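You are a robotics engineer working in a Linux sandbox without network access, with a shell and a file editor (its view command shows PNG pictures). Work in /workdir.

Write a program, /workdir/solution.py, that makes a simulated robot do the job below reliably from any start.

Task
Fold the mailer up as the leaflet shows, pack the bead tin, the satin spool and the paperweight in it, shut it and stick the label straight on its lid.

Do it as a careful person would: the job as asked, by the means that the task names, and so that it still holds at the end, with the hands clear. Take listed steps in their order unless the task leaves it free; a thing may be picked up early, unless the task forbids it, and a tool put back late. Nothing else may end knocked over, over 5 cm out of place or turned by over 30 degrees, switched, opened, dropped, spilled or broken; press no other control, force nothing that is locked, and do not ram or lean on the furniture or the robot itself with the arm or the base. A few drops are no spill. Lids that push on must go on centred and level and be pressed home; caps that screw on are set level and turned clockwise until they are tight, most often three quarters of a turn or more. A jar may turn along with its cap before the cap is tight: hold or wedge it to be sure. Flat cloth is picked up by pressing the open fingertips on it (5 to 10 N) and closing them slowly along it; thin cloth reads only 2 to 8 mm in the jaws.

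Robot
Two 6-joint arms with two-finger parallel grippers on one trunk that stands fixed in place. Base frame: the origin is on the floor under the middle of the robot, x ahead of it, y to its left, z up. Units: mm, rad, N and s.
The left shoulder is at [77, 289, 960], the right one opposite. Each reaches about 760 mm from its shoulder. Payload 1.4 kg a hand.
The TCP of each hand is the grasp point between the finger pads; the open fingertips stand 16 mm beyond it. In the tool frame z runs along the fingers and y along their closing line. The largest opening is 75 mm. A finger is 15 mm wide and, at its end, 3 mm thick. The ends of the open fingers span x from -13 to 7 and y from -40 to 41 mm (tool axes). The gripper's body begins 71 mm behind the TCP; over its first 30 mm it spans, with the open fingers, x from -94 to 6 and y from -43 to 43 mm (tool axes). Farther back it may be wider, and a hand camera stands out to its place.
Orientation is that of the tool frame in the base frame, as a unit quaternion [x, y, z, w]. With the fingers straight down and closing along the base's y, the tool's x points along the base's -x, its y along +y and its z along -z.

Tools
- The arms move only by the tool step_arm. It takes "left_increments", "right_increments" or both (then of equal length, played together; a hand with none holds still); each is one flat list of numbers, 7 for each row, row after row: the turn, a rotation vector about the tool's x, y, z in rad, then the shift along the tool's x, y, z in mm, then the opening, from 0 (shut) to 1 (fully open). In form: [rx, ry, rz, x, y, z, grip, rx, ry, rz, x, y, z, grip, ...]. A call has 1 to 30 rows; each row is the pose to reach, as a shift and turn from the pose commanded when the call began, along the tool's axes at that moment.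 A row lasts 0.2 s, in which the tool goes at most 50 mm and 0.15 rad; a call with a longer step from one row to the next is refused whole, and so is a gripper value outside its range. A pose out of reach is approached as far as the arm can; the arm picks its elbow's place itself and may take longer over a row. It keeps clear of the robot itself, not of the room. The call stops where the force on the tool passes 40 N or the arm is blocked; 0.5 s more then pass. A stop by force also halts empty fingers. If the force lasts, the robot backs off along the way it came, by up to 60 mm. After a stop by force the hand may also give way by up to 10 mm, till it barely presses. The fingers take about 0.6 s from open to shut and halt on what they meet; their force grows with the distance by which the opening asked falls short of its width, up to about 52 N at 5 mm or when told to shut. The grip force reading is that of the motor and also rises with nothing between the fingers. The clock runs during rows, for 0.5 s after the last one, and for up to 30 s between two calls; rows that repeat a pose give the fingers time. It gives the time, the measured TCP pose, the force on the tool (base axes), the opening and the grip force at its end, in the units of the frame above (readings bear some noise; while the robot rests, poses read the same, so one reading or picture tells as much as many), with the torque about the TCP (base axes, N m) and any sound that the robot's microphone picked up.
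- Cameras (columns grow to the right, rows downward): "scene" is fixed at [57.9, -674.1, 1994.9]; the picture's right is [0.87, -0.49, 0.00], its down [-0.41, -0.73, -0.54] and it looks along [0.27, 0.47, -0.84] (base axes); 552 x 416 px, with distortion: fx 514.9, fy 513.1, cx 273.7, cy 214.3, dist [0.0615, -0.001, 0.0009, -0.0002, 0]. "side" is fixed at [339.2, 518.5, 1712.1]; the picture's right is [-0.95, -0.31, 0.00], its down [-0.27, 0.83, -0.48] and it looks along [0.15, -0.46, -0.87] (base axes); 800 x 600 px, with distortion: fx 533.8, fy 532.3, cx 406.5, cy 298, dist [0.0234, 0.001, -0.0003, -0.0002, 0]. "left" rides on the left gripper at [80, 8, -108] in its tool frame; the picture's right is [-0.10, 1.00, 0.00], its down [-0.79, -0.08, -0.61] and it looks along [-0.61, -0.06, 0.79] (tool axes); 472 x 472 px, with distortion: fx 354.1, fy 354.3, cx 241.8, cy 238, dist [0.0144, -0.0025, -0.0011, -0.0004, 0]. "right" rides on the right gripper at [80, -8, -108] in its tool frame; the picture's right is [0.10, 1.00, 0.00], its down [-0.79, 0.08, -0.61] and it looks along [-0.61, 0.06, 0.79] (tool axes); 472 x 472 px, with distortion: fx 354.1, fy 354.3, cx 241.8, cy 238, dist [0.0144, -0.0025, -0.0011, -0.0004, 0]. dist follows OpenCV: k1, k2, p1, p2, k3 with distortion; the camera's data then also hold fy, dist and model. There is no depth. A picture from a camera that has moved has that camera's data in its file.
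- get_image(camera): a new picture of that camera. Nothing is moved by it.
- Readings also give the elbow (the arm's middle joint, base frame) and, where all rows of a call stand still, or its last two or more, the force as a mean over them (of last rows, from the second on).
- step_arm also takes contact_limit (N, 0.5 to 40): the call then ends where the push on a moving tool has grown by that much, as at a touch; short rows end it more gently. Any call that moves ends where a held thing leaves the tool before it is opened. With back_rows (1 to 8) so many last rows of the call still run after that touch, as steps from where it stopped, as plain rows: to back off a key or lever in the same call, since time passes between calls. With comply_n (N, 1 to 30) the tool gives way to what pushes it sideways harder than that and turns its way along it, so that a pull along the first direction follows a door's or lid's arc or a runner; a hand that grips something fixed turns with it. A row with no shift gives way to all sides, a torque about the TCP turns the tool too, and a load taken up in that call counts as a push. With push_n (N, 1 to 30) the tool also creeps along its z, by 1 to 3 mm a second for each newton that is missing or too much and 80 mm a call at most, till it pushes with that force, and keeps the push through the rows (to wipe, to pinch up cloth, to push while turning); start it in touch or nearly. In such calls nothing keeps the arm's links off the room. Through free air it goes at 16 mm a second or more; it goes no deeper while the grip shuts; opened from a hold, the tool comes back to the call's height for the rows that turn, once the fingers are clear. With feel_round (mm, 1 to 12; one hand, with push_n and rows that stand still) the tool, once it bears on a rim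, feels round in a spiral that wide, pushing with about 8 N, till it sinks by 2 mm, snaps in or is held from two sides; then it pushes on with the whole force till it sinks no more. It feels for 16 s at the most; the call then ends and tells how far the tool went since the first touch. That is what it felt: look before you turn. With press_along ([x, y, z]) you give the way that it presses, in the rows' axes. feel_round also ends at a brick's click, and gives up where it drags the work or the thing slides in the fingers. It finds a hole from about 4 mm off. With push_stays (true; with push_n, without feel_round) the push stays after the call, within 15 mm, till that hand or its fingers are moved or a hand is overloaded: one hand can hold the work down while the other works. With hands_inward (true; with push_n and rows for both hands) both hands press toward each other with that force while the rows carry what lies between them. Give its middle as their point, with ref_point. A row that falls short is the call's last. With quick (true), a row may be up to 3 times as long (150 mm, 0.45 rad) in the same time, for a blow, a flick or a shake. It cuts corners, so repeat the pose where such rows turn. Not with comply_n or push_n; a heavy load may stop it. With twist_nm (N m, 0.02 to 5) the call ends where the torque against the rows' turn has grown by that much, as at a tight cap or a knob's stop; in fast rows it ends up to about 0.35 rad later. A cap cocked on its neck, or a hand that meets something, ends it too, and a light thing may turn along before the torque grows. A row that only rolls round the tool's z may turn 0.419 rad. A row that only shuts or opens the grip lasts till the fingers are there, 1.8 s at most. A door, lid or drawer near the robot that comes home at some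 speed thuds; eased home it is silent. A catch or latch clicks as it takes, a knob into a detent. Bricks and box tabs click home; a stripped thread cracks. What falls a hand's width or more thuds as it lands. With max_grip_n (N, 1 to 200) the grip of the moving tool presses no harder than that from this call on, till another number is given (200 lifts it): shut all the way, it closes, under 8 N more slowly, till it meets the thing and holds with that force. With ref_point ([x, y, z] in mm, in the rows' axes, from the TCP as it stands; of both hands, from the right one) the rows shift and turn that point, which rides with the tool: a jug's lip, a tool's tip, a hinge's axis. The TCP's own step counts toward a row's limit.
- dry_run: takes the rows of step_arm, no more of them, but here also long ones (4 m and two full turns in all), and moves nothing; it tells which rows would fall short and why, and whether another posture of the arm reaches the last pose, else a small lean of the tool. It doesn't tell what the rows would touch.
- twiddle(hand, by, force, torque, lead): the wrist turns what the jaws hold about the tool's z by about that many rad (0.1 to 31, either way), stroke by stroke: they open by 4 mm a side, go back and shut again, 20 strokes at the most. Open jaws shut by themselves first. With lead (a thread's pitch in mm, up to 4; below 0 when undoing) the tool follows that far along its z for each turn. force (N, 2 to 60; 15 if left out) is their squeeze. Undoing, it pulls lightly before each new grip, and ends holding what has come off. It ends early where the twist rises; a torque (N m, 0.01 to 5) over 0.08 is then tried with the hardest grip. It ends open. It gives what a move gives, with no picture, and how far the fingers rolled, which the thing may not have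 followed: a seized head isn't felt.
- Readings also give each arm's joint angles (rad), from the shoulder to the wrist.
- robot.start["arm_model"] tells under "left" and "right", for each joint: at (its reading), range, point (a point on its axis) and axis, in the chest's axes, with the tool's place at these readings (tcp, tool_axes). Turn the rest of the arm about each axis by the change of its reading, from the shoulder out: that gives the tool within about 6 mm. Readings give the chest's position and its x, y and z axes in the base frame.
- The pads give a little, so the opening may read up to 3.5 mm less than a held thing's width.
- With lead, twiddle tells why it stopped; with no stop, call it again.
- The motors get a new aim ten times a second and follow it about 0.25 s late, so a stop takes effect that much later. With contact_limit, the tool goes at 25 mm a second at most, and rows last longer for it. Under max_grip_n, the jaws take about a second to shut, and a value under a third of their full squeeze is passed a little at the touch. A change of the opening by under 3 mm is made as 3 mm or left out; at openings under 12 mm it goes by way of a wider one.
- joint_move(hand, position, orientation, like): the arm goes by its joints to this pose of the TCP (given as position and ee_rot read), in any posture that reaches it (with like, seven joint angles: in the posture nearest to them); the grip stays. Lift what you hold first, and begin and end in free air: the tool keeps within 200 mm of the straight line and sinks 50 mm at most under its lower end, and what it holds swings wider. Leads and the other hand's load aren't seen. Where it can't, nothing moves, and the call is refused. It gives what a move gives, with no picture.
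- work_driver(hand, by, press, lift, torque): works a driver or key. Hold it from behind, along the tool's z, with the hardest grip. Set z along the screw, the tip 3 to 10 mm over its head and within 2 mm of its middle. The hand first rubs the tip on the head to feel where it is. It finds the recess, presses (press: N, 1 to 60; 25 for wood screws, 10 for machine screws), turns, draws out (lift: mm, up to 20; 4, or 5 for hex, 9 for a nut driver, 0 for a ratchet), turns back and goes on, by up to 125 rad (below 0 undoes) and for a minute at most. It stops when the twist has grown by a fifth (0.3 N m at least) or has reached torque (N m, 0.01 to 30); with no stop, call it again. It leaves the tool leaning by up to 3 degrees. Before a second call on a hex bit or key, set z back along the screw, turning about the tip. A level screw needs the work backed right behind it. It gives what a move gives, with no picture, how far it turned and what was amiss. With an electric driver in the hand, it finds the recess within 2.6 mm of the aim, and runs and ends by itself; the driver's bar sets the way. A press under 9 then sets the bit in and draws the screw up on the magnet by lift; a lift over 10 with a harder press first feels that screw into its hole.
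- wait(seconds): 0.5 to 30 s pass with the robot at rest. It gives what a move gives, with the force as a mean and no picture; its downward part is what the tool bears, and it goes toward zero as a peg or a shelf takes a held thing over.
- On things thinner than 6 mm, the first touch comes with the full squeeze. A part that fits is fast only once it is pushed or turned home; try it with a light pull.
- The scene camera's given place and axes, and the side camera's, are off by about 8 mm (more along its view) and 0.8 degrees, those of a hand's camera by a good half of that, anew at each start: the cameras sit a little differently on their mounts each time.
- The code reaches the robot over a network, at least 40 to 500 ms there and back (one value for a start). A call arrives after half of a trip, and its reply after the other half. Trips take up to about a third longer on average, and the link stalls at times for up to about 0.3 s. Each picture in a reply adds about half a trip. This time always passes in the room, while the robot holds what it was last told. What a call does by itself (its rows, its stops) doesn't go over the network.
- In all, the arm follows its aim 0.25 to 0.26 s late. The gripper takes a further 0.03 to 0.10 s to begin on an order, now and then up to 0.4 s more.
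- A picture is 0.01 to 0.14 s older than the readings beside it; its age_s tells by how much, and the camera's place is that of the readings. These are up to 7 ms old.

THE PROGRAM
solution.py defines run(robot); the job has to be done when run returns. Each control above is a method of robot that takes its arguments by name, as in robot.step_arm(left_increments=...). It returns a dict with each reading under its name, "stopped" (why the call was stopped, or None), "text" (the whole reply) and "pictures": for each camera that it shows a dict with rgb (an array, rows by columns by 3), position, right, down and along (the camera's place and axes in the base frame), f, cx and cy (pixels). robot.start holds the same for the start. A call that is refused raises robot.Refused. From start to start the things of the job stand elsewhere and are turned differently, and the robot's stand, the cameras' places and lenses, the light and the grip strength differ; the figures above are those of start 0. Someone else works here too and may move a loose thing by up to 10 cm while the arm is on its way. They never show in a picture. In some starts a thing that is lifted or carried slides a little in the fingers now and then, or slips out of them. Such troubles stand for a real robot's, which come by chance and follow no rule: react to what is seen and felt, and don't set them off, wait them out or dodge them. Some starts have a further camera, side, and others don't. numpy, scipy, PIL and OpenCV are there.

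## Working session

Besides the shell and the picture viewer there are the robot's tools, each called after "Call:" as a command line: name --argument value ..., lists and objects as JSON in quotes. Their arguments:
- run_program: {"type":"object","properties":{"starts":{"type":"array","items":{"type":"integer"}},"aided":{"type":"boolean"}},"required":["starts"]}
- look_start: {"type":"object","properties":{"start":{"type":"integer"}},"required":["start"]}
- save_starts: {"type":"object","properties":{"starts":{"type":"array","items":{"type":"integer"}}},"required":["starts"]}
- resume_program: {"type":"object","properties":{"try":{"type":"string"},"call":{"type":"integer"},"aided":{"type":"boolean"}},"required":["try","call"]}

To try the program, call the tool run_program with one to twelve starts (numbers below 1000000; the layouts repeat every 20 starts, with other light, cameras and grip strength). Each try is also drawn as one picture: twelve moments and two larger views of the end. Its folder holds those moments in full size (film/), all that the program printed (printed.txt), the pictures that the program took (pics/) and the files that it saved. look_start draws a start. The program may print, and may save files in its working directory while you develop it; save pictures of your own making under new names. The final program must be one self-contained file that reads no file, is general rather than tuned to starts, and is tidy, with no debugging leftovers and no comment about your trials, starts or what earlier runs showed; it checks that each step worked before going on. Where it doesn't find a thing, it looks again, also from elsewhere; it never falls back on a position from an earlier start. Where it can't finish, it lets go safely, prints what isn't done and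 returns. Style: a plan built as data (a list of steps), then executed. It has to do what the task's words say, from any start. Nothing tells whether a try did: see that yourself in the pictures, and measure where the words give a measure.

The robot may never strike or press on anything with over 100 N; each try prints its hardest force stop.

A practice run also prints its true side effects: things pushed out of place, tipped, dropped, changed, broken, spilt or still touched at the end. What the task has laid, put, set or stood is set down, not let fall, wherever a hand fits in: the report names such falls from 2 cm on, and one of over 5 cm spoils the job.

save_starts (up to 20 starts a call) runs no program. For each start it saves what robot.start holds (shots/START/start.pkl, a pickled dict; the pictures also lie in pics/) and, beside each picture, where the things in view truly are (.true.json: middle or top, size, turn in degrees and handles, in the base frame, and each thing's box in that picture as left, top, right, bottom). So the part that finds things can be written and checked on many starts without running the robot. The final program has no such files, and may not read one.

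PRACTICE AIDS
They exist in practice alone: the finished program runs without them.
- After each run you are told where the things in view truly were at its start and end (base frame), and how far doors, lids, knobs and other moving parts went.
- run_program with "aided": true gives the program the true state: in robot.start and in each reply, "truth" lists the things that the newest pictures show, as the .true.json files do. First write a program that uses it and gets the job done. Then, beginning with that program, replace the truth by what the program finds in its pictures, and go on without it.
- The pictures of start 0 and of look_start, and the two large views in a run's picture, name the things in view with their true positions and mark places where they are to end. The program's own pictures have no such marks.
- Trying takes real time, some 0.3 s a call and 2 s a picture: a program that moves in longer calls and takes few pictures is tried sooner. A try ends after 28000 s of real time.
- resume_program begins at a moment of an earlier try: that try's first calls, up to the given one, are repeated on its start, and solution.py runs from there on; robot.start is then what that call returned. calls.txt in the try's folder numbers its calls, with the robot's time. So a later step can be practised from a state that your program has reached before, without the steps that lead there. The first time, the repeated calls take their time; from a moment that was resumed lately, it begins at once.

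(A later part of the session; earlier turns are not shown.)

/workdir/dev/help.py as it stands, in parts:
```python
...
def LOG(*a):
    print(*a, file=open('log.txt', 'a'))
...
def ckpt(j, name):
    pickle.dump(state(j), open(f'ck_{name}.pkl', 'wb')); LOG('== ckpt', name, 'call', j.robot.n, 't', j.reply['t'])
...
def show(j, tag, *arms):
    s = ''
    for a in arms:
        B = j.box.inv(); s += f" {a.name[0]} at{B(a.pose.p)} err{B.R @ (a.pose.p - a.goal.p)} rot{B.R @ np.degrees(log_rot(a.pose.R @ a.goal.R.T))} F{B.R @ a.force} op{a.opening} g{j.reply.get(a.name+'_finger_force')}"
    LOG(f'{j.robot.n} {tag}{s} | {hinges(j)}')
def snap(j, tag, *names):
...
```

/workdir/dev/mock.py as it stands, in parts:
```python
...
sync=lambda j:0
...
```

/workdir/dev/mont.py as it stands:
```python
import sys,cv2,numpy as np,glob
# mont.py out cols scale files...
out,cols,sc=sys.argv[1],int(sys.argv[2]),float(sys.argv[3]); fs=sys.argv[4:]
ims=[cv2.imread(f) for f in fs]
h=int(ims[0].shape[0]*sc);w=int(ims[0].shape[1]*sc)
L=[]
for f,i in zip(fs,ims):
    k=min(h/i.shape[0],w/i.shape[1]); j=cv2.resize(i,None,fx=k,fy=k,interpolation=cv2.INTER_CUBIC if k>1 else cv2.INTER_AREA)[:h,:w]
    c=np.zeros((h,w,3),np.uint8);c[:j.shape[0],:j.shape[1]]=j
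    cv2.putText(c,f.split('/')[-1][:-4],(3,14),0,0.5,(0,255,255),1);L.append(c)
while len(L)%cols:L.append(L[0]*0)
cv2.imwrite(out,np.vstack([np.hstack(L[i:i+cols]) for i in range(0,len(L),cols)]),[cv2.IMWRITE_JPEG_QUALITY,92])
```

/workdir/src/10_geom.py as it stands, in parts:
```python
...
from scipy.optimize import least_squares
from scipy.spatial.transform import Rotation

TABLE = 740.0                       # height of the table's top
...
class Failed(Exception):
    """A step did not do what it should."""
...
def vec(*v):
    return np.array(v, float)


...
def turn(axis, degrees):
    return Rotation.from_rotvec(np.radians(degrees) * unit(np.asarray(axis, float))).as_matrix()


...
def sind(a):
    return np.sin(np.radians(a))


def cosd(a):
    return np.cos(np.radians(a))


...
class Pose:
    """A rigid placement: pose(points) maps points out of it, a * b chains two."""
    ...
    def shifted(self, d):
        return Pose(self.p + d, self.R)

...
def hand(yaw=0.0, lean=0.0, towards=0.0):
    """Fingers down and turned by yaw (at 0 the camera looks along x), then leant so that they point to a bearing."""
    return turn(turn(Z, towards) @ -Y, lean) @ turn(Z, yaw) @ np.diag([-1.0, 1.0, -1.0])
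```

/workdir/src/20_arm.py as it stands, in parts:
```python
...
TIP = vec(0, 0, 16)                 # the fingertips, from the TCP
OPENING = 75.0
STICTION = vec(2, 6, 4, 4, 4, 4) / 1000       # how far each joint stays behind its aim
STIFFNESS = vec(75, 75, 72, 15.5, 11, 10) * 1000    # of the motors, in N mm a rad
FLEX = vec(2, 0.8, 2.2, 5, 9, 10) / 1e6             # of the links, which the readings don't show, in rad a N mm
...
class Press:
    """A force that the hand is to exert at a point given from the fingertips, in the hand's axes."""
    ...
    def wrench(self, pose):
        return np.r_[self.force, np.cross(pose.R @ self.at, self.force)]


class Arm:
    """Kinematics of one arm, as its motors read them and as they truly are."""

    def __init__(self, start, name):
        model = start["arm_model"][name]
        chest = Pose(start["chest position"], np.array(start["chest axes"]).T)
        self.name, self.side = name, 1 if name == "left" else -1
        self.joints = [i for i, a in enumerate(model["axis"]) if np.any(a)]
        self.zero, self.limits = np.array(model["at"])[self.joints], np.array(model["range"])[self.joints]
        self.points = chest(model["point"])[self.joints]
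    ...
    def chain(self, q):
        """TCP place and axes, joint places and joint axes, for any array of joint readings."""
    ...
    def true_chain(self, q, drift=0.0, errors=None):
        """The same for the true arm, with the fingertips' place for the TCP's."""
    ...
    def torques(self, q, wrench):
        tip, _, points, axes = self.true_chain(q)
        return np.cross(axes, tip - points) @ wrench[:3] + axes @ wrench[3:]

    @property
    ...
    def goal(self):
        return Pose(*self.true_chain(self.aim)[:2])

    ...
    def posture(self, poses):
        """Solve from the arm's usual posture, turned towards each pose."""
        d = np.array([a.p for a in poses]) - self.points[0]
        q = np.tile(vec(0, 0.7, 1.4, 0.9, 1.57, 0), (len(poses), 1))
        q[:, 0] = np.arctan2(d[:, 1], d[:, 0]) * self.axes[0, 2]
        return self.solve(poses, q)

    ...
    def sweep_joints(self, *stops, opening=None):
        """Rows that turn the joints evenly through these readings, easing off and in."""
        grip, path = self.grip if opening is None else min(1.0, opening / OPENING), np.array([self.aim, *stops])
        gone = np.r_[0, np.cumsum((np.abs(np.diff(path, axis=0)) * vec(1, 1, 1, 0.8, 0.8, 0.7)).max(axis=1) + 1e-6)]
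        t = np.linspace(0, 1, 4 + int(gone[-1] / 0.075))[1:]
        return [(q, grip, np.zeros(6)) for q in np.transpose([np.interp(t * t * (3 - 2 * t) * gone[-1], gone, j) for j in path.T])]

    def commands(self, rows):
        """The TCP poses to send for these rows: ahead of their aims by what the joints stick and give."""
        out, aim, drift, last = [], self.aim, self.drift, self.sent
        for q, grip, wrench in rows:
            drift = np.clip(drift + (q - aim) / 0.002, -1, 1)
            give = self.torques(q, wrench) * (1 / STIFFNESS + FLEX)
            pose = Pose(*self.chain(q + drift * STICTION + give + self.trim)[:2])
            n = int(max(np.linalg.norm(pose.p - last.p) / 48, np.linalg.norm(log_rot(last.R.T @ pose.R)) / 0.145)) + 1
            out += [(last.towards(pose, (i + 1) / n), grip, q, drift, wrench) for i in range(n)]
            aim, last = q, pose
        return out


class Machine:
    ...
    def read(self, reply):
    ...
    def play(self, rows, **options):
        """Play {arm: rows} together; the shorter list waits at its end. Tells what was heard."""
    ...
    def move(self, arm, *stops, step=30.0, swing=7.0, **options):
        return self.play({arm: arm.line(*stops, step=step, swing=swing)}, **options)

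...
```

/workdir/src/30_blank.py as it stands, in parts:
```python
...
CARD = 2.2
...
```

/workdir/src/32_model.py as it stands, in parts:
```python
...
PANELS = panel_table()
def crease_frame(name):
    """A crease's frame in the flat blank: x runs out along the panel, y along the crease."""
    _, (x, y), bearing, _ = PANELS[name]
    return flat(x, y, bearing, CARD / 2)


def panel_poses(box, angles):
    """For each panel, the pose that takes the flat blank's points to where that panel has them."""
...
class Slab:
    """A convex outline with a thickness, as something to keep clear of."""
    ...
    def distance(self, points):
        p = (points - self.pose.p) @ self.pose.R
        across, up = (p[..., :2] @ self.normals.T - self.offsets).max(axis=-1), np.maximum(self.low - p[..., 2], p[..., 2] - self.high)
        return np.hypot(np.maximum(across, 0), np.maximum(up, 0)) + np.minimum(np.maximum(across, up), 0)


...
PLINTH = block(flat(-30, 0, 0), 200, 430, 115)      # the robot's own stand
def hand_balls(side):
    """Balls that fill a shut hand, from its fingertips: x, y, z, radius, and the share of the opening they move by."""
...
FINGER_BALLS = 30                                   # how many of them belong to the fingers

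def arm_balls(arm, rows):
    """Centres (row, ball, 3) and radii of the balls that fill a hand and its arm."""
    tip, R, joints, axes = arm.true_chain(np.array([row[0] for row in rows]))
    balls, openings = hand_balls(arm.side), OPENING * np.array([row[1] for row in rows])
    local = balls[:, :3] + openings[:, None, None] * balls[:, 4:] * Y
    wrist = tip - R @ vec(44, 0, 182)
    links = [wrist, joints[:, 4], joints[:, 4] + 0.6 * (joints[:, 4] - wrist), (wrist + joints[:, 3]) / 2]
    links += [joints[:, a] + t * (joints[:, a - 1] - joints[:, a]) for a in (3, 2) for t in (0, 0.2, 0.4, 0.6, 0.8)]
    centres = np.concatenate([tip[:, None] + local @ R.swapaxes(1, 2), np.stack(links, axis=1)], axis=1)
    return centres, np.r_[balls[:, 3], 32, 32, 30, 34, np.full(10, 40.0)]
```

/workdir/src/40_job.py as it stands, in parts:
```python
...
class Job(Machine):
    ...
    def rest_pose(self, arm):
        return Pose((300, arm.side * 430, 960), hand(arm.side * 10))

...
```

```bash
cd /workdir && cat src/30_blank.py src/60_fold.py dev/help.py dev/e4.py dev/mock.py build.sh last.sh dev/off.py
```

```text
# ---------------------------------------------------------------- the mailer
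# Its frame: the origin is under the middle of the floor, x points to the lid, y to the left.

CARD = 2.2
HALF_X, HALF_Y, WALL, LID = 54.0, 88.3, 63.0, 104.5
EAR_Y, WING_Y, ROLL = 84.7, 76.5, 6.7
# Cut edges of the left half of the flat blank, with the card on their right.
CUTS = [[(-106.6, 0), (-108, 5.4), (-112, 9.4), (-117.4, 10.8), (-117.4, 86)],
        [(-115, 89), (-114, 108.6), (-99.1, 135.1), (-61, 135.1)], [(-55.8, 137), (-55.8, 151)],
        [(-51.6, 160), (-48.6, 219.4), (-41, 219.4)], [(-15, 219.4), (15, 219.4)], [(41, 219.4), (48.6, 219.4), (51.6, 160)],
        [(55.8, 151), (55.8, 137)], [(61, 135.1), (99.1, 135.1), (114, 108.6), (115, 92)],
        [(122.2, 92), (129.4, 103), (138.7, 113), (162.8, 131), (196.1, 131), (214.9, 78.2)],
        [(226, 72.8), (265, 72.5), (278.5, 58), (278.5, 0)]]
SLOTS = [[(x, 79.9), (x + 21.1, 79.9), (x + 21.1, 83.5), (x, 83.5), (x, 79.9)] for x in (17.7, -38.8)]


def edge_points(lines, spacing=3.0):
    """Points on the top face along these cuts and their mirror images, with the cuts' directions and outward normals."""
    points, along = [], []
    for line in lines:
        for a, b in zip(np.array(line), np.array(line)[1:]):
            n = max(1, int(np.linalg.norm(b - a) / spacing))
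            points += [(*(a + (b - a) * (i + 1) / (n + 1)), CARD) for i in range(n)]
            along += [(*unit(b - a), 0)] * n
    return [np.vstack([v, v * vec(1, -1, 1)]) for v in (np.array(points), np.array(along), np.cross(Z, along))]


FLAT_EDGES = edge_points(CUTS + SLOTS)


def flat_edges(camera, blank, reach):
    """The flat blank's edges that a picture shows: points in the blank's frame, pixels and normals."""
    points, along, outward = FLAT_EDGES
    found, pixels, normals = camera.card_edges(blank(points), along @ blank.R.T, outward @ blank.R.T, reach)
    return points[found], pixels[found], normals[found]


def place_camera(camera, blank, seeds, reaches, spread=(0.04, 8.0)):
    """Move a camera till the flat blank's outline fits its picture: (share of the edges that fit, camera, edges)."""
    def moved(v):
        return camera.at(camera.pose * Pose(v[3:] * spread[1], exp_rot(v[:3] * spread[0])))

    fits = []
    for v in seeds:
        for reach in reaches:
            points, pixels, normals = flat_edges(moved(v), blank, reach)
            fit = least_squares(lambda v: np.r_[((moved(v).project(blank(points)) - pixels) * normals).sum(axis=1),
                                                v * min(1, reach / 12)], v, loss="cauchy", f_scale=reach / 5, max_nfev=6)
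            v = fit.x
        good = np.abs(fit.fun[:-6]) < 1.2
        in_view = np.sum(moved(v).sample(1 - camera.hidden, blank(FLAT_EDGES[0])[None]) > 0)
        fits.append((good.sum() / max(in_view, 120), moved(v), (points[good], pixels[good], normals[good])))
        if fits[-1][0] > 0.85:
            break
    return max(fits, key=lambda fit: fit[0])


def spot_blank(cameras):
    """The flat blank's rough pose, by sliding its shape over the fixed cameras' views of the table."""
    size, low = 4.0, vec(-150, -650)
    grid = np.stack(np.meshgrid(low[0] + size * np.arange(300), low[1] + size * np.arange(370), [TABLE], indexing="ij"), -1)[:, :, 0]
    evidence = np.zeros(grid.shape[:2], np.float32)
    for camera in cameras:
        pink, seen = camera.sample(camera.pink, grid), camera.sample(1 - camera.hidden, grid) > 0
        table = np.median(pink[100:200, 60:300][seen[100:200, 60:300]])
        evidence += np.where(seen, np.clip((pink - table - 0.28) / 0.12, -1, 1), 0)
    half = np.vstack(CUTS)
    outline = np.vstack([half, half[::-1] * (1, -1)])
    best = (-np.inf,)
    for yaw in range(-60, 61, 2):
        shape = np.zeros((151, 151), np.uint8)
        cv2.fillPoly(shape, [np.int32((outline @ turn(Z, yaw)[:2, :2].T / size + 75)[:, ::-1].round())], 1)
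        template = 2.0 * shape - cv2.dilate(shape, np.ones((11, 11)))
        score = cv2.matchTemplate(evidence, template.astype(np.float32), cv2.TM_CCORR) / shape.sum()
        i, j = np.unravel_index(score.argmax(), score.shape)
        best = max(best, (score[i, j], *grid[i + 75, j + 75, :2], yaw))
    return best[0], flat(*best[1:])


# ---------------------------------------------------------------- calibration

FINGER_ENDS = np.array([(6, -39, -1.0), (6, 39, -1.0)])      # the open fingers' corners that a hand's camera sees


def finger_ends(cameras, mount):
    """The pixels of the open fingers' ends, from what stays dark in all of a hand's pictures."""
    grey = np.percentile([c.rgb.max(axis=2) / np.median(c.rgb[:150].max(axis=2)) for c in cameras], 65, axis=0)
    ends = []
    for u0, v0 in cameras[0].at(mount).project(FINGER_ENDS).round().astype(int):
        window = grey[v0 - 45:v0 + 50, u0 - 40:u0 + 40]
        dark, light = np.percentile(window, 4), np.median(window[:6])
        _, labels, stats, _ = cv2.connectedComponentsWithStats((window < (dark + light) / 2).astype(np.uint8))
        finger = max(set(labels[-1]) - {0}, key=lambda i: stats[i, 4])
        top = stats[finger, 1]
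        u = int(round(np.nonzero(labels[top:top + 4] == finger)[1].mean()))
        end = window[top - 4:top + 5, u - 8:u + 9]
        cover = np.clip((np.median(end[:2]) - end) / (np.median(end[:2]) - end[-1].min()), 0, 1)
        cover[cover < 0.15] = 0
        ends.append((u0 - 40 + u + (cover[:8] * np.arange(-8, 9)).sum() / cover[:8].sum(),
                     v0 - 45 + top + 4.5 - cover[:, 7:10].mean(axis=1).sum()))
    return np.array(ends)


def fit_arm(arm, views, blank, ends=None):
    """Set the arm's errors so that its views of the blank, and of its own fingers, fit. Gives the misfit in pixels."""
    q, drift = np.array([v[0] for v in views]), np.array([v[1] for v in views])

    def misfit(u):
        errors = ARM_PRIOR[0] + u * ARM_PRIOR[1]
        mount, out = arm.true_mount(errors), [u]
        for p, R, (_, _, camera, (points, pixels, normals)) in zip(*arm.true_chain(q, drift, errors)[:2], views):
            out.append(((camera.at(Pose(p, R) * mount).project(blank(points[::3])) - pixels[::3]) * normals[::3]).sum(axis=1) / 3)
        if ends is not None:
            out.append((views[0][2].at(mount).project(FINGER_ENDS) - ends).ravel() / 0.15)
        return np.concatenate(out)

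    fit = least_squares(misfit, (arm.errors - ARM_PRIOR[0]) / ARM_PRIOR[1], max_nfev=10)
    arm.errors = ARM_PRIOR[0] + fit.x * ARM_PRIOR[1]
    return 3 * np.sqrt(np.mean(fit.fun[len(arm.errors):] ** 2))

    # ------------------------------------------------------------ ways to fold

    def pin(self, arm, x, y, R, force=16.0, against=(0, 0, 0)):
        """Hold the mailer down with shut fingertips."""
        pose = self.box * Pose((x, y, CARD + 6 * abs(R[2, 0]) + 2.5 * abs(R[2, 1])), R)
        self.travel(arm, pose.shifted(-40 * pose.R[:, 2]), 0)
        self.move(arm, pose.shifted(-8 * pose.R[:, 2]), step=10)
        self.move(arm, pose, Press(-force * Z), pose, Press(self.box.R @ against - force * Z), pose, step=3)

    def unpin(self, arm):
        self.move(arm, Press(), arm.goal, arm.goal.shifted(6 * Z), arm.goal.shifted(-40 * arm.goal.R[:, 2]), step=8)

    def lift_edge(self, arm, crease, length, start, end, yaw, lean=0.0):
        """Press one fingertip against a panel's far edge and take the edge round its crease."""
        opening = 56.0

        def stop(angle, out=0.0, up=0.0, squeeze=0.0, down=0.0):
            leant = lean * np.clip((angle - 10) / 45, 0, 1)
            R = turn(Y, 5.5) @ turn(X, -leant) @ hand(yaw)
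            corner = vec(-6 * np.sign(R[2, 0]) * min(1, abs(leant) / 8), opening / 2 * np.sign(R[0, 1]), 0)
            radial = vec(cosd(angle), 0, sind(angle))
            edge = length * radial + vec(out, 0, up - 0.7)
            return Press(crease.R @ (-squeeze * radial - down * Z), corner), crease * Pose(edge - R @ corner, R)

        sink = -min(6, length * sind(start))
        self.travel(arm, stop(start, 4, 40)[1], opening)
        self.move(arm, *stop(start, 4, 8), step=10)
        self.move(arm, *stop(start, 4, sink), *stop(start, 4, sink, 0, 3 * (start < 5)), *stop(start, 0, sink, 9, 2 * (start < 5)), *stop(start, 0, sink, 8, 0.5) * 2, step=3)
        show(self,'edge',arm)
        for part in np.array_split(start+(end-start)*np.linspace(0, 1, 25)[1:]**1.5,4):
            self.move(arm, *[s for a in part for s in stop(a, 0, sink * (1 - (a - start) / (end - start)), 6)], step=4)
            show(self,f'lift{a if 0 else part[-1]:.0f}',arm)
        self.move(arm, *stop(end, 0, 0), *stop(end, 0, 25), step=8)

    def bend(self, arm, crease, length, start, end, yaw, lean=0.0, rest=90.0):
        """Take a panel by its faces and bend it round its crease."""
        def pose(angle, out):
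            return crease * Pose(out * vec(cosd(angle), 0, sind(angle)), turn(Y, 90 - angle) @ turn(X, -lean) @ hand(yaw))

        def pressed(angle):
            return Press(crease.R @ vec(cosd(angle), 0, sind(angle)) * -4), pose(angle, depth)

        first, depth = max(start, 64), length - 22
        self.travel(arm, pose(first, length + 20), 2 * length * sind(first - start) + 24)
        self.move(arm, pose(first, depth), step=10); show(self,'fork',arm)
        self.move(arm, 0, pose(first, depth)); show(self,'grip',arm)
        self.move(arm, *[s for a in np.linspace(first, end, 14) for s in pressed(a)], *pressed(end)); show(self,'over',arm)
        self.move(arm, *[s for a in np.linspace(end, rest, 6) for s in pressed(a)], Press(), pose(rest, depth)); show(self,'back',arm)
        self.move(arm, 30, pose(rest, depth))
        self.move(arm, pose(rest, length + 20), step=10); show(self,'free',arm)


import pickle, os, base64, zlib, traceback
np.set_printoptions(precision=1, suppress=True, linewidth=200)
RESUME = None
def LOG(*a):
    print(*a, file=open('log.txt', 'a'))
class Proxy:
    def __init__(s, r, n=0):
        s.r, s.n, s.start, s.Refused = r, n, r.start, r.Refused; s.truth = {}; s.fresh = set(); s.note(r.start); s.npic = 0
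    def note(s, r):
        if 'truth' in r:
            s.fresh = {t['name'] for t in r['truth']}
            for t in r['truth']: s.truth[t['name']] = t
    def __getattr__(s, k):
        def f(*a, **kw):
            r = getattr(s.r, k)(*a, **kw); s.n += 1; s.note(r)
            if k == 'get_image': s.lastpic = r
            if 'text' in r:
                odd = [l for l in r['text'].split('\n') if not l.startswith(('t:', 'left_', 'right_', 'chest', 'left joints', 'right joints', 'taken'))]
                if odd or r.get('stopped'): LOG('   call', s.n, odd, r.get('stopped'))
            return r
        return f
def _plain(o):
    if isinstance(o, Pose): return ('__pose', o.p, o.R)
    if isinstance(o, Camera): return None
    if isinstance(o, Slab): return ('__slab', _plain(vars(o)))
    if isinstance(o, dict): return {k: _plain(v) for k, v in o.items() if not isinstance(k, Arm)}
    if isinstance(o, list): return [_plain(v) for v in o]
    return o
def _rich(o):
    if isinstance(o, tuple) and len(o) == 2 and isinstance(o[0], str) and o[0] == '__slab':
        b = Slab.__new__(Slab); vars(b).update(_rich(o[1])); return b
    if isinstance(o, tuple) and len(o) == 3 and isinstance(o[0], str) and o[0] == '__pose': return Pose(o[1], o[2])
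    if isinstance(o, dict): return {k: _rich(v) for k, v in o.items()}
    if isinstance(o, list): return [_rich(v) for v in o]
    return o
def state(j):
    return dict(n=j.robot.n, job=_plain({k: v for k, v in vars(j).items() if k not in ('robot', 'reply', 'left', 'right', 'arms')}), arms=[_plain(vars(a)) for a in j.arms])
def ckpt(j, name):
    pickle.dump(state(j), open(f'ck_{name}.pkl', 'wb')); LOG('== ckpt', name, 'call', j.robot.n, 't', j.reply['t'])
def load_state(j, S):
    j.arms = []
    for d in S['arms']:
        a = Arm.__new__(Arm); a.wrench = np.zeros(6); vars(a).update(_rich(d)); j.arms.append(a)
    j.angles = dict.fromkeys(PANELS, 0.0); j.things = {}
    j.left, j.right = j.arms; vars(j).update(_rich(S['job']))
def begin(robot):
    if RESUME is None:
        j = Job(Proxy(robot)); j.resumed = False; return j
    S = pickle.loads(zlib.decompress(base64.b64decode(RESUME)))
    j = Job.__new__(Job); j.robot = Proxy(robot, S['n']); load_state(j, S); j.resumed = True
    j.reply = robot.start if 't' in robot.start else {'t': 0}
    return j
SHORT = {'left': 'L', 'right': 'R', 'front': 'f', 'back': 'b', 'wall': 'w', 'ear': 'e', 'outer': 'o', 'inner': 'i', 'top': 't', 'lid': 'lid', 'wing': 'wg'}
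def hinges(j):
    T = j.robot.truth
    if 'mailer' not in T: return ''
    m = T['mailer']
    return f"M{m['centre']} {m['yaw']+90:.0f} tilt{m['tilt']} " + ' '.join(''.join(SHORT.get(w, w) for w in n.split()[1:]) + f"={t['now']:.0f}" for n, t in T.items() if 'now' in t and n in j.robot.fresh and abs(t['now']) > .5)
def show(j, tag, *arms):
    s = ''
    for a in arms:
        B = j.box.inv(); s += f" {a.name[0]} at{B(a.pose.p)} err{B.R @ (a.pose.p - a.goal.p)} rot{B.R @ np.degrees(log_rot(a.pose.R @ a.goal.R.T))} F{B.R @ a.force} op{a.opening} g{j.reply.get(a.name+'_finger_force')}"
    LOG(f'{j.robot.n} {tag}{s} | {hinges(j)}')
def snap(j, tag, *names):
    out = []
    for n in names or ('side',):
        c = j.picture(n); im = c.rgb
        if n in j.fixed:
            u, v = c.at(j.fixed[n]).project(j.box((30, 0, 50))); r = c.focal[0] * 260 / np.linalg.norm(j.fixed[n].p - j.box.p); k = 236 / r
            im = cv2.warpAffine(im, np.array([[k, 0, 236 - k * u], [0, k, 236 - k * v]]), (472, 472), flags=cv2.INTER_CUBIC)
        cv2.imwrite(f's{j.robot.n:03d}_{tag}_{n}.png', im[..., ::-1]); out.append(c)
    LOG(f'{j.robot.n} snap {tag} | {hinges(j)}')
    return out
def run(robot):
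    j = begin(robot)
    try:
        experiment(j)
    except Exception:
        LOG(traceback.format_exc()[-900:]); print('EXC')
def tru(j, name):
    return j.robot.truth['mailer ' + name]['now']
def sync(j):
    """box pose from the truth (the model's frame is off the true one by a fixed pose)"""
    m = j.robot.truth['mailer']; T = flat(*m['centre'][:2], m['yaw'] + 90)
    if not hasattr(j, 'off'): j.off = j.box * T.inv()
    j.box = j.off * T
    for n, t in j.robot.truth.items():
        if 'now' in t and n in j.robot.fresh: j.angles[n[7:].replace(' flap', '').replace('lid tuck','tuck')] = t['now']
def experiment(j):
    L,R=j.arms
    j.pin(L,95,-15,hand(0,35,-90),against=(-3,0,0)); show(j,'hold',L)
    j.lift_edge(R,j.crease('front wall',35),63.4,0,65,-90); sync(j)
    j.unpin(L); j.travel(L,j.rest_pose(L),75); ckpt(j,'lifted')
    j.bend(R,j.crease('front wall',35),63.4,j.angles['front wall'],112,-90); sync(j); snap(j,'f','side','right'); j.travel(R,j.rest_pose(R),75); ckpt(j,'front')
    j.pin(R,-20,75,hand(20,40,70),against=(3,0,0)); show(j,'hold',R)
    j.lift_edge(L,j.crease('back wall',103),60.5,0,70,90,35); snap(j,'b','side','right'); sync(j); j.settle(); ckpt(j,'back')
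# dry check of solution.py against a kinematic stand-in: python3 dev/mock.py [start]
import sys,pickle,os,shutil
os.makedirs('/tmp/mock',exist_ok=True); os.chdir('/tmp/mock')
for f in os.listdir('.'): os.remove(f)
exec(compile(open('/workdir/solution.py').read(),'solution.py','exec'))
class Mock:
    class Refused(Exception): pass
    def __init__(s,n):
        s.start=pickle.load(open(f'/workdir/shots/{n%20}/start.pkl','rb')); s.t=0
        s.arms=[Arm(s.start,k) for k in ('left','right')]
        if RESUME:
            j=Job.__new__(Job); load_state(j,pickle.loads(zlib.decompress(base64.b64decode(RESUME)))); s.arms=j.arms
        s.start.update(s.reply(),pictures=s.start['pictures'])
    def reply(s):
        r=dict(t=s.t,stopped=None,text='',pictures={})
        for a in s.arms:
            q=np.zeros(7); q[a.joints]=a.q; p,R,_,_=a.chain(a.q)
            r.update({a.name+'_position':p,a.name+'_ee_rot':Rotation.from_matrix(R).as_quat(),a.name+'_joint angles':q,a.name+'_opening':a.grip*75,a.name+'_contact_force':[0,0,0],a.name+'_finger_force':0})
        return r
    def step_arm(s,**k):
        for a in s.arms:
            rows=k.get(a.name+'_increments')
            if rows is None: continue
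            base=a.sent; rows=np.reshape(rows,(-1,7))
            for r in rows:
                T=base*Pose(r[3:6],exp_rot(r[:3]))
                def f(q):
                    p,R,_,_=a.chain(q); return np.r_[(p-T.p)/200,log_rot(R@T.R.T)]
                q0=a.qc if hasattr(a,'qc') else a.q
                a.qc=least_squares(f,q0).x; a.drift=np.clip(a.drift+(a.qc-q0)/.004,-1,1)
            a.q=a.qc-a.drift*STICTION; a.sent=T; a.grip=rows[-1,6]
        s.t+=.2*max(len(v)/7 for n,v in k.items() if n.endswith("increments"))+.5
        return s.reply()
    def wait(s,seconds): s.t+=seconds; return s.reply()
    def get_image(s,camera): return dict(text='',pictures={camera:s.start['pictures'][camera]})
Job.calibrate=lambda s,a:None
tru=lambda j,n:20
sync=lambda j:0
m=Mock(int(sys.argv[1]) if len(sys.argv)>1 else 14); run(m)
L=open('log.txt').read() if os.path.exists('log.txt') else ''
print('mock t',round(m.t), L[L.find('Traceback'):][-600:] if 'Traceback' in L or 'Error' in L or 'Failed' in L else 'ok')
#!/bin/bash
# build.sh exp.py [run checkpoint] : library + dev helpers + experiment
cd /workdir; cat src/[0-8]*.py dev/help.py "$1" > solution.py
if [ -n "$2" ]; then python3 - "$2" "$3" >> solution.py <<'P'
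import sys,pickle,base64,zlib,glob
f=glob.glob(f'runs/{sys.argv[1]}*/ck_{sys.argv[2]}.pkl');assert len(f)==1,f
b=open(f[0],'rb').read();print('\nRESUME =',repr(base64.b64encode(zlib.compress(b))))
print('resume',f[0].split('/')[1],'call',pickle.loads(b)['n'],file=sys.stderr)
P
fi
python3 -m py_compile solution.py
#!/bin/bash
# last.sh [cols scale] : log and montage of the last run
cd /workdir; d=$(ls -d runs/* | tail -1); date +%T; echo $d; cut -c1-${W:-330} $d/log.txt | tail -n ${N:-60}
rm -f v/m.jpg; ls $d/s*_*.png >/dev/null 2>&1 && python3 dev/mont.py v/m.jpg ${1:-4} ${2:-0.85} $(ls $d/s[0-9]*.png)
# offline helpers
import glob,json,pickle,sys,os
src=''.join(open(f).read() for f in sorted(glob.glob('/workdir/src/[0-8]*.py')))+open('/workdir/dev/help.py').read()
exec(compile(src,'lib','exec'))
def LOG(*a): print(*a)
def pic(path):
    d=json.load(open(path.replace('.png','.json'))); d['rgb']=cv2.imread(path)[...,::-1]; return Camera(d)
def load_ck(run,name):
    j=Job.__new__(Job); load_state(j,pickle.load(open(glob.glob(f'/workdir/runs/{run}*/ck_{name}.pkl')[0],'rb'))); return j
def nominal_q(a,cam,q0):
    T=cam.pose*a.mount.inv()
    def f(q):
        p,R,_,_=a.chain(q); return np.r_[(p-T.p)/200,log_rot(R@T.R.T)]
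    return least_squares(f,q0).x
```

View /workdir/start0/pics/000_side.png

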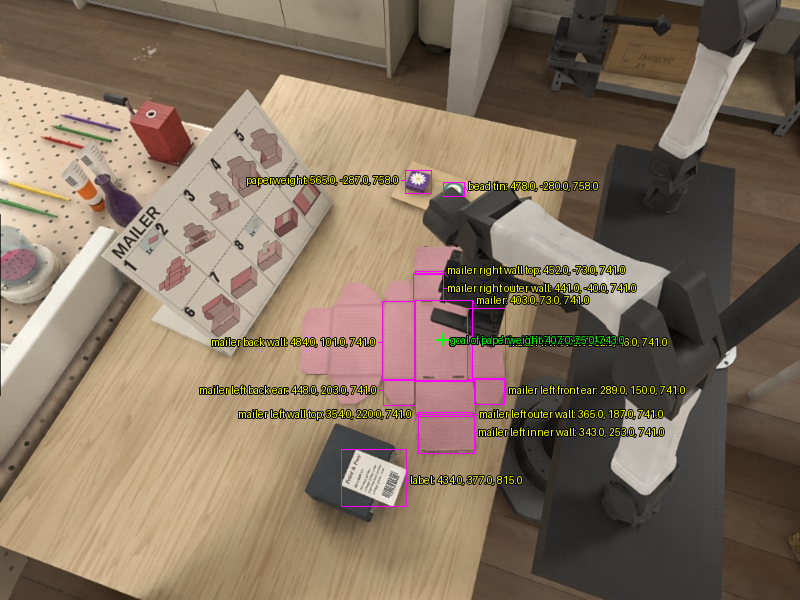

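```bash
cd /workdir && python3 - <<'E'
import re
p='src/32_model.py'; s=open(p).read()
i=s.index('def arm_balls')
s=s[:i]+'''def arm_balls(arm, rows, sent=False):
    """Centres (row, ball, 3) and radii of the balls that fill a hand and its arm: as they are, or as commanded."""
    q = np.array([row[0] for row in rows])
    tip, R, joints, axes = arm.true_chain(q)
    if sent:
        tip, R, joints, axes = arm.chain(q + arm.give(q, np.array([row[2] for row in rows])))
        tip = tip + R @ TIP
    balls, openings = hand_balls(arm.side), OPENING * np.array([row[1] for row in rows])
    local = balls[:, :3] + openings[:, None, None] * balls[:, 4:] * Y
    wrist = tip - R @ vec(44, 0, 182)
    links = [wrist, joints[:, 4], joints[:, 4] + 0.6 * (joints[:, 4] - wrist), (wrist + joints[:, 3]) / 2]
    links += [joints[:, a] + t * (joints[:, a - 1] - joints[:, a]) for a in (3, 2) for t in (0, 0.2, 0.4, 0.6, 0.8)]
    centres = np.concatenate([tip[:, None] + local @ R.swapaxes(1, 2), np.stack(links, axis=1)], axis=1)
    return centres, np.r_[balls[:, 3], 32, 32, 30, 34, np.full(10, 40.0)]


def gap(mine, theirs):
    """For each row of one set of balls, the least gap to any row of another."""
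    (centres, radii), (others, sizes) = mine, theirs
    points = centres.reshape(-1, 3)
    gaps = [cKDTree(others[:, sizes == size].reshape(-1, 3)).query(points)[0] - size for size in np.unique(sizes)]
    return (np.min(gaps, axis=0).reshape(centres.shape[:2]) - radii).min(axis=1)
'''
open(p,'w').write(s)
p='src/10_geom.py'; s=open(p).read()
s=s.replace("from scipy.spatial.transform","from scipy.spatial import cKDTree\nfrom scipy.spatial.transform"); open(p,'w').write(s)
p='src/20_arm.py'; s=open(p).read()
s=s.replace('''        return np.cross(axes, tip - points) @ wrench[:3] + axes @ wrench[3:]
''','''        return (np.cross(axes, tip[..., None, :] - points) * wrench[..., None, :3] + axes * wrench[..., None, 3:]).sum(axis=-1)

    def give(self, q, wrench):
        """How far the joints' aims must lead for the hand to exert this."""
        return self.torques(q, wrench) * (1 / STIFFNESS + FLEX)
''')
s=s.replace('''            give = self.torques(q, wrench) * (1 / STIFFNESS + FLEX)
            pose = Pose(*self.chain(q + drift * STICTION + give + self.trim)[:2])''','''            pose = Pose(*self.chain(q + drift * STICTION + self.give(q, wrench) + self.trim)[:2])''')
open(p,'w').write(s)
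E
cat > src/50_moves.py <<'E'

    # ------------------------------------------------------------ moving about

    def other(self, arm):
        return self.right if arm is self.left else self.left

    def room(self, arm, rows, angles=None, touching=(), other_rows=None):
        """For each thing, the room round an arm in each of these rows. The fingers may meet the touching panels."""
        centres, radii = balls = arm_balls(arm, rows)
        room = {name: (thing.distance(centres) - radii).min(axis=1) for name, thing in self.things.items()}
        room["table"] = (centres[..., 2] - radii - TABLE)[:, FINGER_BALLS:].min(axis=1)
        for name, pose in panel_poses(self.box, {**self.angles, **(angles or {})}).items():
            gaps = Slab(pose, PANELS[name][3], 0, CARD).distance(centres) - radii
            gaps[:, :FINGER_BALLS] += 1000 if name in touching else 6
            room[name] = gaps.min(axis=1)
        sent = arm_balls(arm, rows, sent=True)
        room["stand"] = (PLINTH.distance(sent[0]) - radii).min(axis=1)
        if other_rows != []:
            other = self.other(arm)
            other_rows = other_rows or [(other.aim, other.grip, other.wrench)]
            theirs = np.concatenate([arm_balls(other, other_rows, sent)[0] for sent in (False, True)])
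            room["other arm"] = np.minimum(gap(balls, (theirs, radii)), gap(sent, (theirs, radii))) - 5
        return room

    def clearance(self, arm, rows, **options):
        """The least room round an arm along these rows, and what it is to."""
        return min((gaps.min(), name) for name, gaps in self.room(arm, rows, **options).items())

    def travel(self, arm, pose, opening):
        """Take a hand through free air to a pose, by the first way that leaves room."""
        (goal,), (room,) = arm.posture([pose])
        if room < 0.03:
            raise Failed(f"the {arm.name} hand cannot reach {pose.p.round()}")

        def aside(p, back, up):
            return p.shifted(up * Z - back * p.R[:, 2])

        here, ways = arm.goal, []
        for back, up in ((0, 60), (70, 0), (50, 80), (0, 150), (120, 60)):
            ways += [[aside(here, back, up)], [aside(pose, back, up)], [aside(here, back, up), aside(pose, back, up)]]
        ways += [way[:1] + [self.rest_pose(arm)] + way[1:] for way in ways[2::3]]
        best = (-np.inf, None, None)
        for way in [[]] + ways:
            q, room = arm.posture(way + [pose])
            if room.min() > 0.05 or not way:
                rows = arm.sweep_joints(*q, opening=opening)
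                best = max(best, (*self.clearance(arm, rows[2:]), rows), key=lambda b: b[0])
                if best[0] > 14:
                    break
        LOG('   travel', arm.name, round(best[0]), best[1], len(way))
        self.play({arm: best[2]})

    def crease(self, name, along=0.0):
        """A crease's frame as it stands now, moved along the crease."""
        return panel_poses(self.box, self.angles)[PANELS[name][0]] * crease_frame(name) * Pose((0, along, 0))

    def key_rows(self, arm, keys):
        """Rows for a list of Keys, and the least room that the joints have in them."""
        q, room = arm.posture([key.pose for key in keys])
        return [(a, key.opening / OPENING, key.press.wrench(key.pose)) for a, key in zip(q, keys)], room

    def rate(self, arm, keys, touching):
        """How much room a stroke leaves, and to what."""
        rows, joints = self.key_rows(arm, keys)
        if joints.min() < 0.04:
            return -100.0, "reach"
        return min([(joints.min() * 150, "joints")] + [self.clearance(arm, [row], angles=key.angles, touching=touching, other_rows=[])
                                                       for row, key in zip(rows, keys)])

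    def best_pin(self, arm, spots, force, work):
        """The pose in which shut fingertips can best bear on one of these spots while the other hand works."""
        leans = [(0, 0)] + [(lean, towards) for lean in (18, 36) for towards in range(0, 360, 45)]
        turns = [(hand(yaw, *lean), lean[0]) for yaw in range(-120, 121, 30) for lean in leans]
        poses = [self.box * Pose((x, y, CARD + 6 * abs(R[2, 0]) + 2.7 * abs(R[2, 1])), R) for x, y in spots for R, _ in turns]
        rows, joints = self.key_rows(arm, [Key(pose, 0, Press(force)) for pose in poses])
        fit = np.nonzero(joints > 0.15)[0]
        rows, work_rows = [rows[i] for i in fit], self.key_rows(self.other(arm), work)[0]
        rooms = [self.room(arm, rows, key.angles, ("floor",), [] if i else work_rows) for i, key in enumerate(work[::2] + work[-1:])]
        room = np.min([gaps for room in rooms for gaps in room.values()], axis=0)
        score = np.minimum(room, 20) + 0.05 * room - 0.1 * np.array([turns[i % len(turns)][1] for i in fit]) - fit // len(turns)
        best = score.argmax()
        LOG('   pin', arm.name, spots[fit[best] // len(turns)], 'yaw', -120 + 30 * (fit[best] % len(turns) // len(leans)), leans[fit[best] % len(leans)], min((round(g[best]), n) for r in rooms for n, g in r.items()))
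        return room[best], poses[fit[best]]
E
python3 - <<'E'
p='/workdir/src/20_arm.py'; s=open(p).read()
s=s.replace('''class Arm:
''','''class Key:
    """One moment of a stroke: the fingertips' pose, their opening, what they press with, and the panels' angles then."""

    def __init__(self, pose, opening, press=Press(), angles=None):
        self.pose, self.opening, self.press, self.angles = pose, opening, press, angles


class Arm:
''')
open(p,'w').write(s)
E
cat > src/60_fold.py <<'E'

    # ------------------------------------------------------------ ways to fold

    def follow(self, arm, keys, step=4.0):
        return self.move(arm, *[stop for key in keys for stop in (key.opening, key.press, key.pose)], step=step)

    def pin(self, arm, pose, force):
        """Hold the mailer down with shut fingertips."""
        self.travel(arm, pose.shifted(-70 * pose.R[:, 2]), 0)
        self.move(arm, pose.shifted(-8 * pose.R[:, 2]), step=10)
        self.move(arm, pose, Press(force * Z), pose, Press(force), pose, step=3)

    def unpin(self, arm):
        self.move(arm, Press(), arm.goal, arm.goal.shifted(6 * Z), arm.goal.shifted(-70 * arm.goal.R[:, 2]), step=8)

    def edge_key(self, name, along, length, yaw, lean, back, angle, out=0.0, up=0.0, squeeze=0.0, down=0.0):
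        """One fingertip of the open hand at a panel's far edge."""
        crease, opening, share = self.crease(name, along), 56.0, np.clip((angle - 10) / 60, 0, 1)
        R = turn(Y, 5.5 + back * share) @ turn(X, -lean * share) @ hand(yaw)
        corner = vec(-6 * np.sign(R[2, 0]) * min(1, abs(lean * share) / 8), opening / 2 * np.sign(R[0, 1]), 0)
        radial = vec(cosd(angle), 0, sind(angle))
        edge = length * radial + vec(out, 0, up - 0.7)
        return Key(crease * Pose(edge - R @ corner, R), opening, Press(crease.R @ (-squeeze * radial - down * Z), corner), {name: angle})

    def lift_edge(self, arm, key, start, end, rest):
        """Press one fingertip against a panel's far edge and take the edge round its crease."""
        self.travel(arm, key(start, 4, 40).pose, 56)
        self.follow(arm, [key(start, 4, 8)], step=10)
        self.follow(arm, [key(start, 4), key(start, 4, 0, 0, 3), key(start, 0, 0, 8, 2), key(start, 0, 0, 7, 0.5), key(start, 0, 0, 7, 0.5)], step=3)
        show(self,'edge',arm)
        for part in np.array_split(start+(end-start)*np.linspace(0, 1, 37)[1:]**1.5,6):
            self.follow(arm, [key(a, 0, 0, np.interp(a, (20, 70), (6, 4))) for a in part])
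            show(self,f'lift{part[-1]:.0f}',arm)
        self.follow(arm, [key(a, 0, 0, 4) for a in np.linspace(end, rest, 6)]);show(self,'back',arm)
        self.follow(arm, [key(rest), key(rest, 0, 25)], step=8)
E
cat > dev/e4.py <<'E'
from functools import partial
def experiment(j):
    L,R=j.arms
    c=[]
    for yaw in (-90,90):
      for along in (25,45):
        for back in (0,20):
            key=partial(j.edge_key,'front wall',along,63.4,yaw,0,back)
            work=[key(a,0,0,np.interp(a,(0,20,70),(8,6,4))) for a in (0,30,60,90,112)]
            c.append((j.rate(R,work,('front wall',)),yaw,along,back,key,work)); LOG(c[-1][:4])
    _,yaw,along,back,key,work=max(c,key=lambda c:min(c[0][0],12)+c[3]*.01)
    F=j.box.R@vec(-3,0,-14)
    room,pose=j.best_pin(L,[(0,-along),(20,-along),(40,-along)],F,work)
    j.pin(L,pose,F); show(j,'hold',L)
    j.lift_edge(R,key,0,112,92); sync(j); show(j,'free'); snap(j,'f','side','right')
    j.unpin(L); j.travel(R,j.rest_pose(R),75); j.travel(L,j.rest_pose(L),75); sync(j); snap(j,'f2','side'); ckpt(j,'front')
E
./build.sh dev/e4.py 025_start14 cal && time python3 dev/mock.py && grep -v "^[0-9]" /tmp/mock/log.txt | cut -c1-200
```

```text
mock t 48 ok
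((np.float64(20.437346949500736), 'floor'), -90, 25, 0)
((np.float64(20.43694994241856), 'floor'), -90, 25, 20)
((np.float64(20.43796480055647), 'floor'), -90, 45, 0)
((np.float64(20.437352791465088), 'floor'), -90, 45, 20)
((-100.0, 'reach'), 90, 25, 0)
((-100.0, 'reach'), 90, 25, 20)
((-100.0, 'reach'), 90, 45, 0)
((-100.0, 'reach'), 90, 45, 20)
   pin left (40, -25) yaw 90 (36, 225) (13, 'back wall')
   travel left 67 back wall 0
   call 65 [''] None
   call 66 [''] None
   call 67 [''] None
   travel right 8 other arm 3
   call 68 [''] None
   call 69 [''] None
   call 70 [''] None
   call 71 [''] None
   call 72 [''] None
   call 73 [''] None
   call 74 [''] None
   call 75 [''] None
   call 76 [''] None
   call 77 [''] None
   call 78 [''] None
   call 79 [''] None
   call 80 [''] None
   call 81 [''] None
   travel right 23 other arm 0
   call 82 [''] None
   travel left 67 back wall 0
   call 83 [''] None
   call 84 [''] None
== ckpt front call 84 t 48.3resume 025_start14 call 64

real	0m2.623s
user	0m2.533s
sys	0m0.133s
```

Call:
resume_program --try "025_start14" --call 64 --aided true

```text
start 14: the program ran to its end; ended at 151 s after 14 calls; force stops 0; side effects: order box is still touched; picture: runs/028_start14/film.png
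truly, at the start (base frame, mm): mailer middle [356.0, 108.0, 741.0], turned -88.0 degrees; bead tin middle [399.0, -214.0, 758.0], turned -74.0 degrees; mailer inside top [360.0, 108.0, 743.0], turned -88.0 degrees; satin spool middle [312.0, -230.0, 758.0], turned -74.0 degrees; paperweight middle [482.0, -185.0, 758.0], turned -68.0 degrees; label middle [371.0, 424.0, 815.0], turned -107.0 degrees; mailer left outer wall middle [352.0, 228.0, 741.0], turned to -0.0 degrees (shut 90.0, open 0.0); mailer left wall top middle [350.0, 263.0, 741.0], turned to 0.0 degrees (shut 90.0, open 0.0); mailer left front ear middle [268.0, 213.0, 741.0], turned to -0.0 degrees (shut 90.0, open 0.0); mailer left back ear middle [436.0, 220.0, 741.0], turned to 0.0 degrees (shut 90.0, open 0.0); mailer front wall middle [271.0, 105.0, 741.0], turned to 0.0 degrees (shut 90.0, open 0.0); mailer left inner wall middle [349.0, 297.0, 741.0], turned to 0.0 degrees (shut 90.0, open 0.0); mailer back wall middle [442.0, 111.0, 741.0], turned to -0.0 degrees (shut 90.0, open 0.0); mailer left lid wing middle [522.0, 215.0, 741.0], turned to 0.0 degrees (shut 90.0, open 0.0); mailer lid middle [526.0, 115.0, 741.0], turned to -0.0 degrees (shut 90.0, open 0.0); mailer right outer wall middle [361.0, -12.0, 741.0], turned to -0.0 degrees (shut 90.0, open 0.0)
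truly, at the end (base frame, mm): mailer middle [356.0, 108.0, 741.0], turned -88.0 degrees; bead tin middle [399.0, -214.0, 758.0], turned -74.0 degrees; mailer inside top [360.0, 108.0, 743.0], turned -88.0 degrees; satin spool middle [312.0, -230.0, 758.0], turned -74.0 degrees; paperweight middle [482.0, -185.0, 758.0], turned -68.0 degrees; label middle [371.0, 424.0, 815.0], turned -107.0 degrees; mailer back wall middle [441.0, 111.0, 741.0], turned to 0.0 degrees (shut 90.0, open 0.0); mailer right back ear middle [444.0, 2.0, 742.0], turned to 0.0 degrees (shut 90.0, open 0.0); mailer front wall middle [271.0, 104.0, 742.0], turned to -0.0 degrees (shut 90.0, open 0.0); mailer right outer wall middle [360.0, -12.0, 742.0], turned to 0.1 degrees (shut 90.0, open 0.0); mailer lid middle [525.0, 114.0, 742.0], turned to 0.1 degrees (shut 90.0, open 0.0); mailer right front ear middle [276.0, -4.0, 742.0], turned to 0.0 degrees (shut 90.0, open 0.0); mailer left back ear middle [436.0, 220.0, 742.0], turned to 0.0 degrees (shut 90.0, open 0.0); mailer left outer wall middle [351.0, 228.0, 742.0], turned to 0.0 degrees (shut 90.0, open 0.0); mailer right wall top middle [362.0, -47.0, 742.0], turned to -0.0 degrees (shut 90.0, open 0.0); mailer right lid wing middle [529.0, 14.0, 742.0], turned to 0.0 degrees (shut 90.0, open 0.0)
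truly, parts that move: mailer left outer wall turns from 90 (shut) to 0 (open) degrees: -0 at the start, -0 to -0 on the way, 0 at the end; mailer left wall top turns from 90 (shut) to 0 (open) degrees: 0 at the start, 0 to 0 on the way, 0 at the end; mailer left front ear turns from 90 (shut) to 0 (open) degrees: -0 at the start, -0 to -0 on the way, -0 at the end; mailer left back ear turns from 90 (shut) to 0 (open) degrees: 0 at the start, 0 to 0 on the way, 0 at the end; mailer front wall turns from 90 (shut) to 0 (open) degrees: 0 at the start, 0 to 7.9 on the way, -0 at the end; mailer left inner wall turns from 90 (shut) to 0 (open) degrees: 0 at the start, 0 to 0 on the way, 0 at the end; mailer back wall turns from 90 (shut) to 0 (open) degrees: -0 at the start, -0 to 1.4 on the way, 0 at the end; mailer left lid wing turns from 90 (shut) to 0 (open) degrees: 0 at the start, 0 to 0 on the way, 0 at the end
EXC
```

```bash
cd /workdir && N=22 W=260 ./last.sh 3 0.9
```

```text
00:16:36
runs/028_start14
72 lift22 r at[-88.2 -28.2  16.8] err[ -2.9  -3.2 -11.5] rot[-0.5  1.3 -0.4] F[-3.9  3.1 -2.7] op56.6 g2.5 | M[356.0, 108.0, 743.0] 2 tilt1 fw=8 bw=1
73 lift40 r at[-66.1 -32.8  41.7] err[ 9.8 -7.7 -6.5] rot[-1.3 -1.5 -1.4] F[-1.1  1.2  0.1] op55.9 g0.0 | M[356.0, 108.0, 741.0] 2 tilt0 
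74 lift61 r at[-54.4 -30.9  55.6] err[  4.5  -5.9 -10.9] rot[-0.9  0.  -0.5] F[ 0.9  2.1 -0.6] op55.9 g0.1 | M[356.0, 108.0, 741.0] 2 tilt0 
75 lift85 r at[-39.9 -29.7  62.1] err[ -5.9  -4.7 -13.5] rot[-1.   1.6  0.2] F[-3.7 -5.4  1.2] op55.9 g0.0 | M[356.0, 108.0, 741.0] 2 tilt0 
76 lift112 r at[-19.6 -28.   54.5] err[-14.6  -2.9 -16.8] rot[-1.1  3.1  0.1] F[-0.8 -3.2  0.8] op55.9 g0.1 | M[356.0, 108.0, 741.0] 2 tilt0 
77 back r at[-35.1 -32.5  58. ] err[ -8.6  -7.4 -17.8] rot[-1.6  2.6 -0.4] F[-0.3 -2.   0.5] op55.9 g0.0 | M[356.0, 108.0, 741.0] 2 tilt0 
   call 78 ['right hand out of reach, approached as far as the arm can: row 2 (row 2: the arm would meet the other arm; short by 7.0 mm and 0.0 rad)'] None
12,92); sync(j); show(j,'free'); snap(j,'f','side','right')
    ~~~~~~~~~~~^^^^^^^^^^^^^^^^
  File "solution.py", line 784, in lift_edge
    self.follow(arm, [key(rest), key(rest, 0, 25)], step=8)
    ~~~~~~~~~~~^^^^^^^^^^^^^^^^^^^^^^^^^^^^^^^^^^^^^^^^^^^^
  File "solution.py", line 754, in follow
    return self.move(arm, *[stop for key in keys for stop in (key.opening, key.press, key.pose)], step=step)
           ~~~~~~~~~^^^^^^^^^^^^^^^^^^^^^^^^^^^^^^^^^^^^^^^^^^^^^^^^^^^^^^^^^^^^^^^^^^^^^^^^^^^^^^^^^^^^^^^^
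  File "solution.py", line 371, in move
    return self.play({arm: arm.line(*stops, step=step, swing=swing)}, **options)
           ~~~~~~~~~^^^^^^^^^^^^^^^^^^^^^^^^^^^^^^^^^^^^^^^^^^^^^^^^^^^^^^^^^^^^
  File "solution.py", line 367, in play
    raise Failed(f"the arm stopped short: {self.reply['stopped'] or 'out of reach'}")
<run_path>.Failed: the arm stopped short: out of reach
```

```bash
cd /workdir && head -22 runs/028_start14/log.txt | cut -c1-230 | tail -14; ls runs/028_start14 runs/028_start14/film; grep -n "" runs/028_start14/calls.txt | tail -16 | cut -c1-160
```

```text
   pin left (40, -25) yaw 90 (36, 225) (13, 'back wall')
   travel left 67 back wall 0
67 hold l at[ 43.3 -24.5   8.1] err[3.3 0.5 2.3] rot[-0.  -0.3  0.6] F[ 4.1  1.7 17.3] op0.0 g40.9 | M[356.0, 108.0, 741.0] 2 tilt0 
   travel right 8 other arm 3
70 edge r at[-90.4 -27.5   6.9] err[-0.9 -2.5  3.8] rot[-0.9 -0.4  0.4] F[-8.7 -2.6 -0.2] op56.8 g3.6 | M[356.0, 108.0, 741.0] 2 tilt0 fw=4
71 lift8 r at[-90.  -27.7   7.6] err[-1.1 -2.7 -3.9] rot[-0.9  0.1  0.2] F[-6.1  0.2 -1.9] op56.6 g2.9 | M[356.0, 108.0, 742.0] 2 tilt0 fw=5
72 lift22 r at[-88.2 -28.2  16.8] err[ -2.9  -3.2 -11.5] rot[-0.5  1.3 -0.4] F[-3.9  3.1 -2.7] op56.6 g2.5 | M[356.0, 108.0, 743.0] 2 tilt1 fw=8 bw=1
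73 lift40 r at[-66.1 -32.8  41.7] err[ 9.8 -7.7 -6.5] rot[-1.3 -1.5 -1.4] F[-1.1  1.2  0.1] op55.9 g0.0 | M[356.0, 108.0, 741.0] 2 tilt0 
74 lift61 r at[-54.4 -30.9  55.6] err[  4.5  -5.9 -10.9] rot[-0.9  0.  -0.5] F[ 0.9  2.1 -0.6] op55.9 g0.1 | M[356.0, 108.0, 741.0] 2 tilt0 
75 lift85 r at[-39.9 -29.7  62.1] err[ -5.9  -4.7 -13.5] rot[-1.   1.6  0.2] F[-3.7 -5.4  1.2] op55.9 g0.0 | M[356.0, 108.0, 741.0] 2 tilt0 
76 lift112 r at[-19.6 -28.   54.5] err[-14.6  -2.9 -16.8] rot[-1.1  3.1  0.1] F[-0.8 -3.2  0.8] op55.9 g0.1 | M[356.0, 108.0, 741.0] 2 tilt0 
77 back r at[-35.1 -32.5  58. ] err[ -8.6  -7.4 -17.8] rot[-1.6  2.6 -0.4] F[-0.3 -2.   0.5] op55.9 g0.0 | M[356.0, 108.0, 741.0] 2 tilt0 
   call 78 ['right hand out of reach, approached as far as the arm can: row 2 (row 2: the arm would meet the other arm; short by 7.0 mm and 0.0 rad)'] None
12,92); sync(j); show(j,'free'); snap(j,'f','side','right')
runs/028_start14:
calls.txt
film
film.png
log.txt
printed.txt
solution.py

runs/028_start14/film:
00_108s.png
01_108s.png
02_119s.png
03_119s.png
04_129s.png
05_129s.png
06_136s.png
07_136s.png
08_144s.png
09_144s.png
10_151s.png
11_151s.png
63:63 108.2 s get_image
64:64 113.8 s step_arm
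65:65 119.0 s step_arm
66:66 121.0 s step_arm
67:67 123.2 s step_arm
68:68 128.7 s step_arm
69:69 130.1 s step_arm
70:70 132.3 s step_arm
71:71 134.1 s step_arm
72:72 136.0 s step_arm
73:73 137.8 s step_arm
74:74 140.8 s step_arm
75:75 143.9 s step_arm
76:76 146.8 s step_arm
77:77 149.7 s step_arm
78:78 150.7 s step_arm
```

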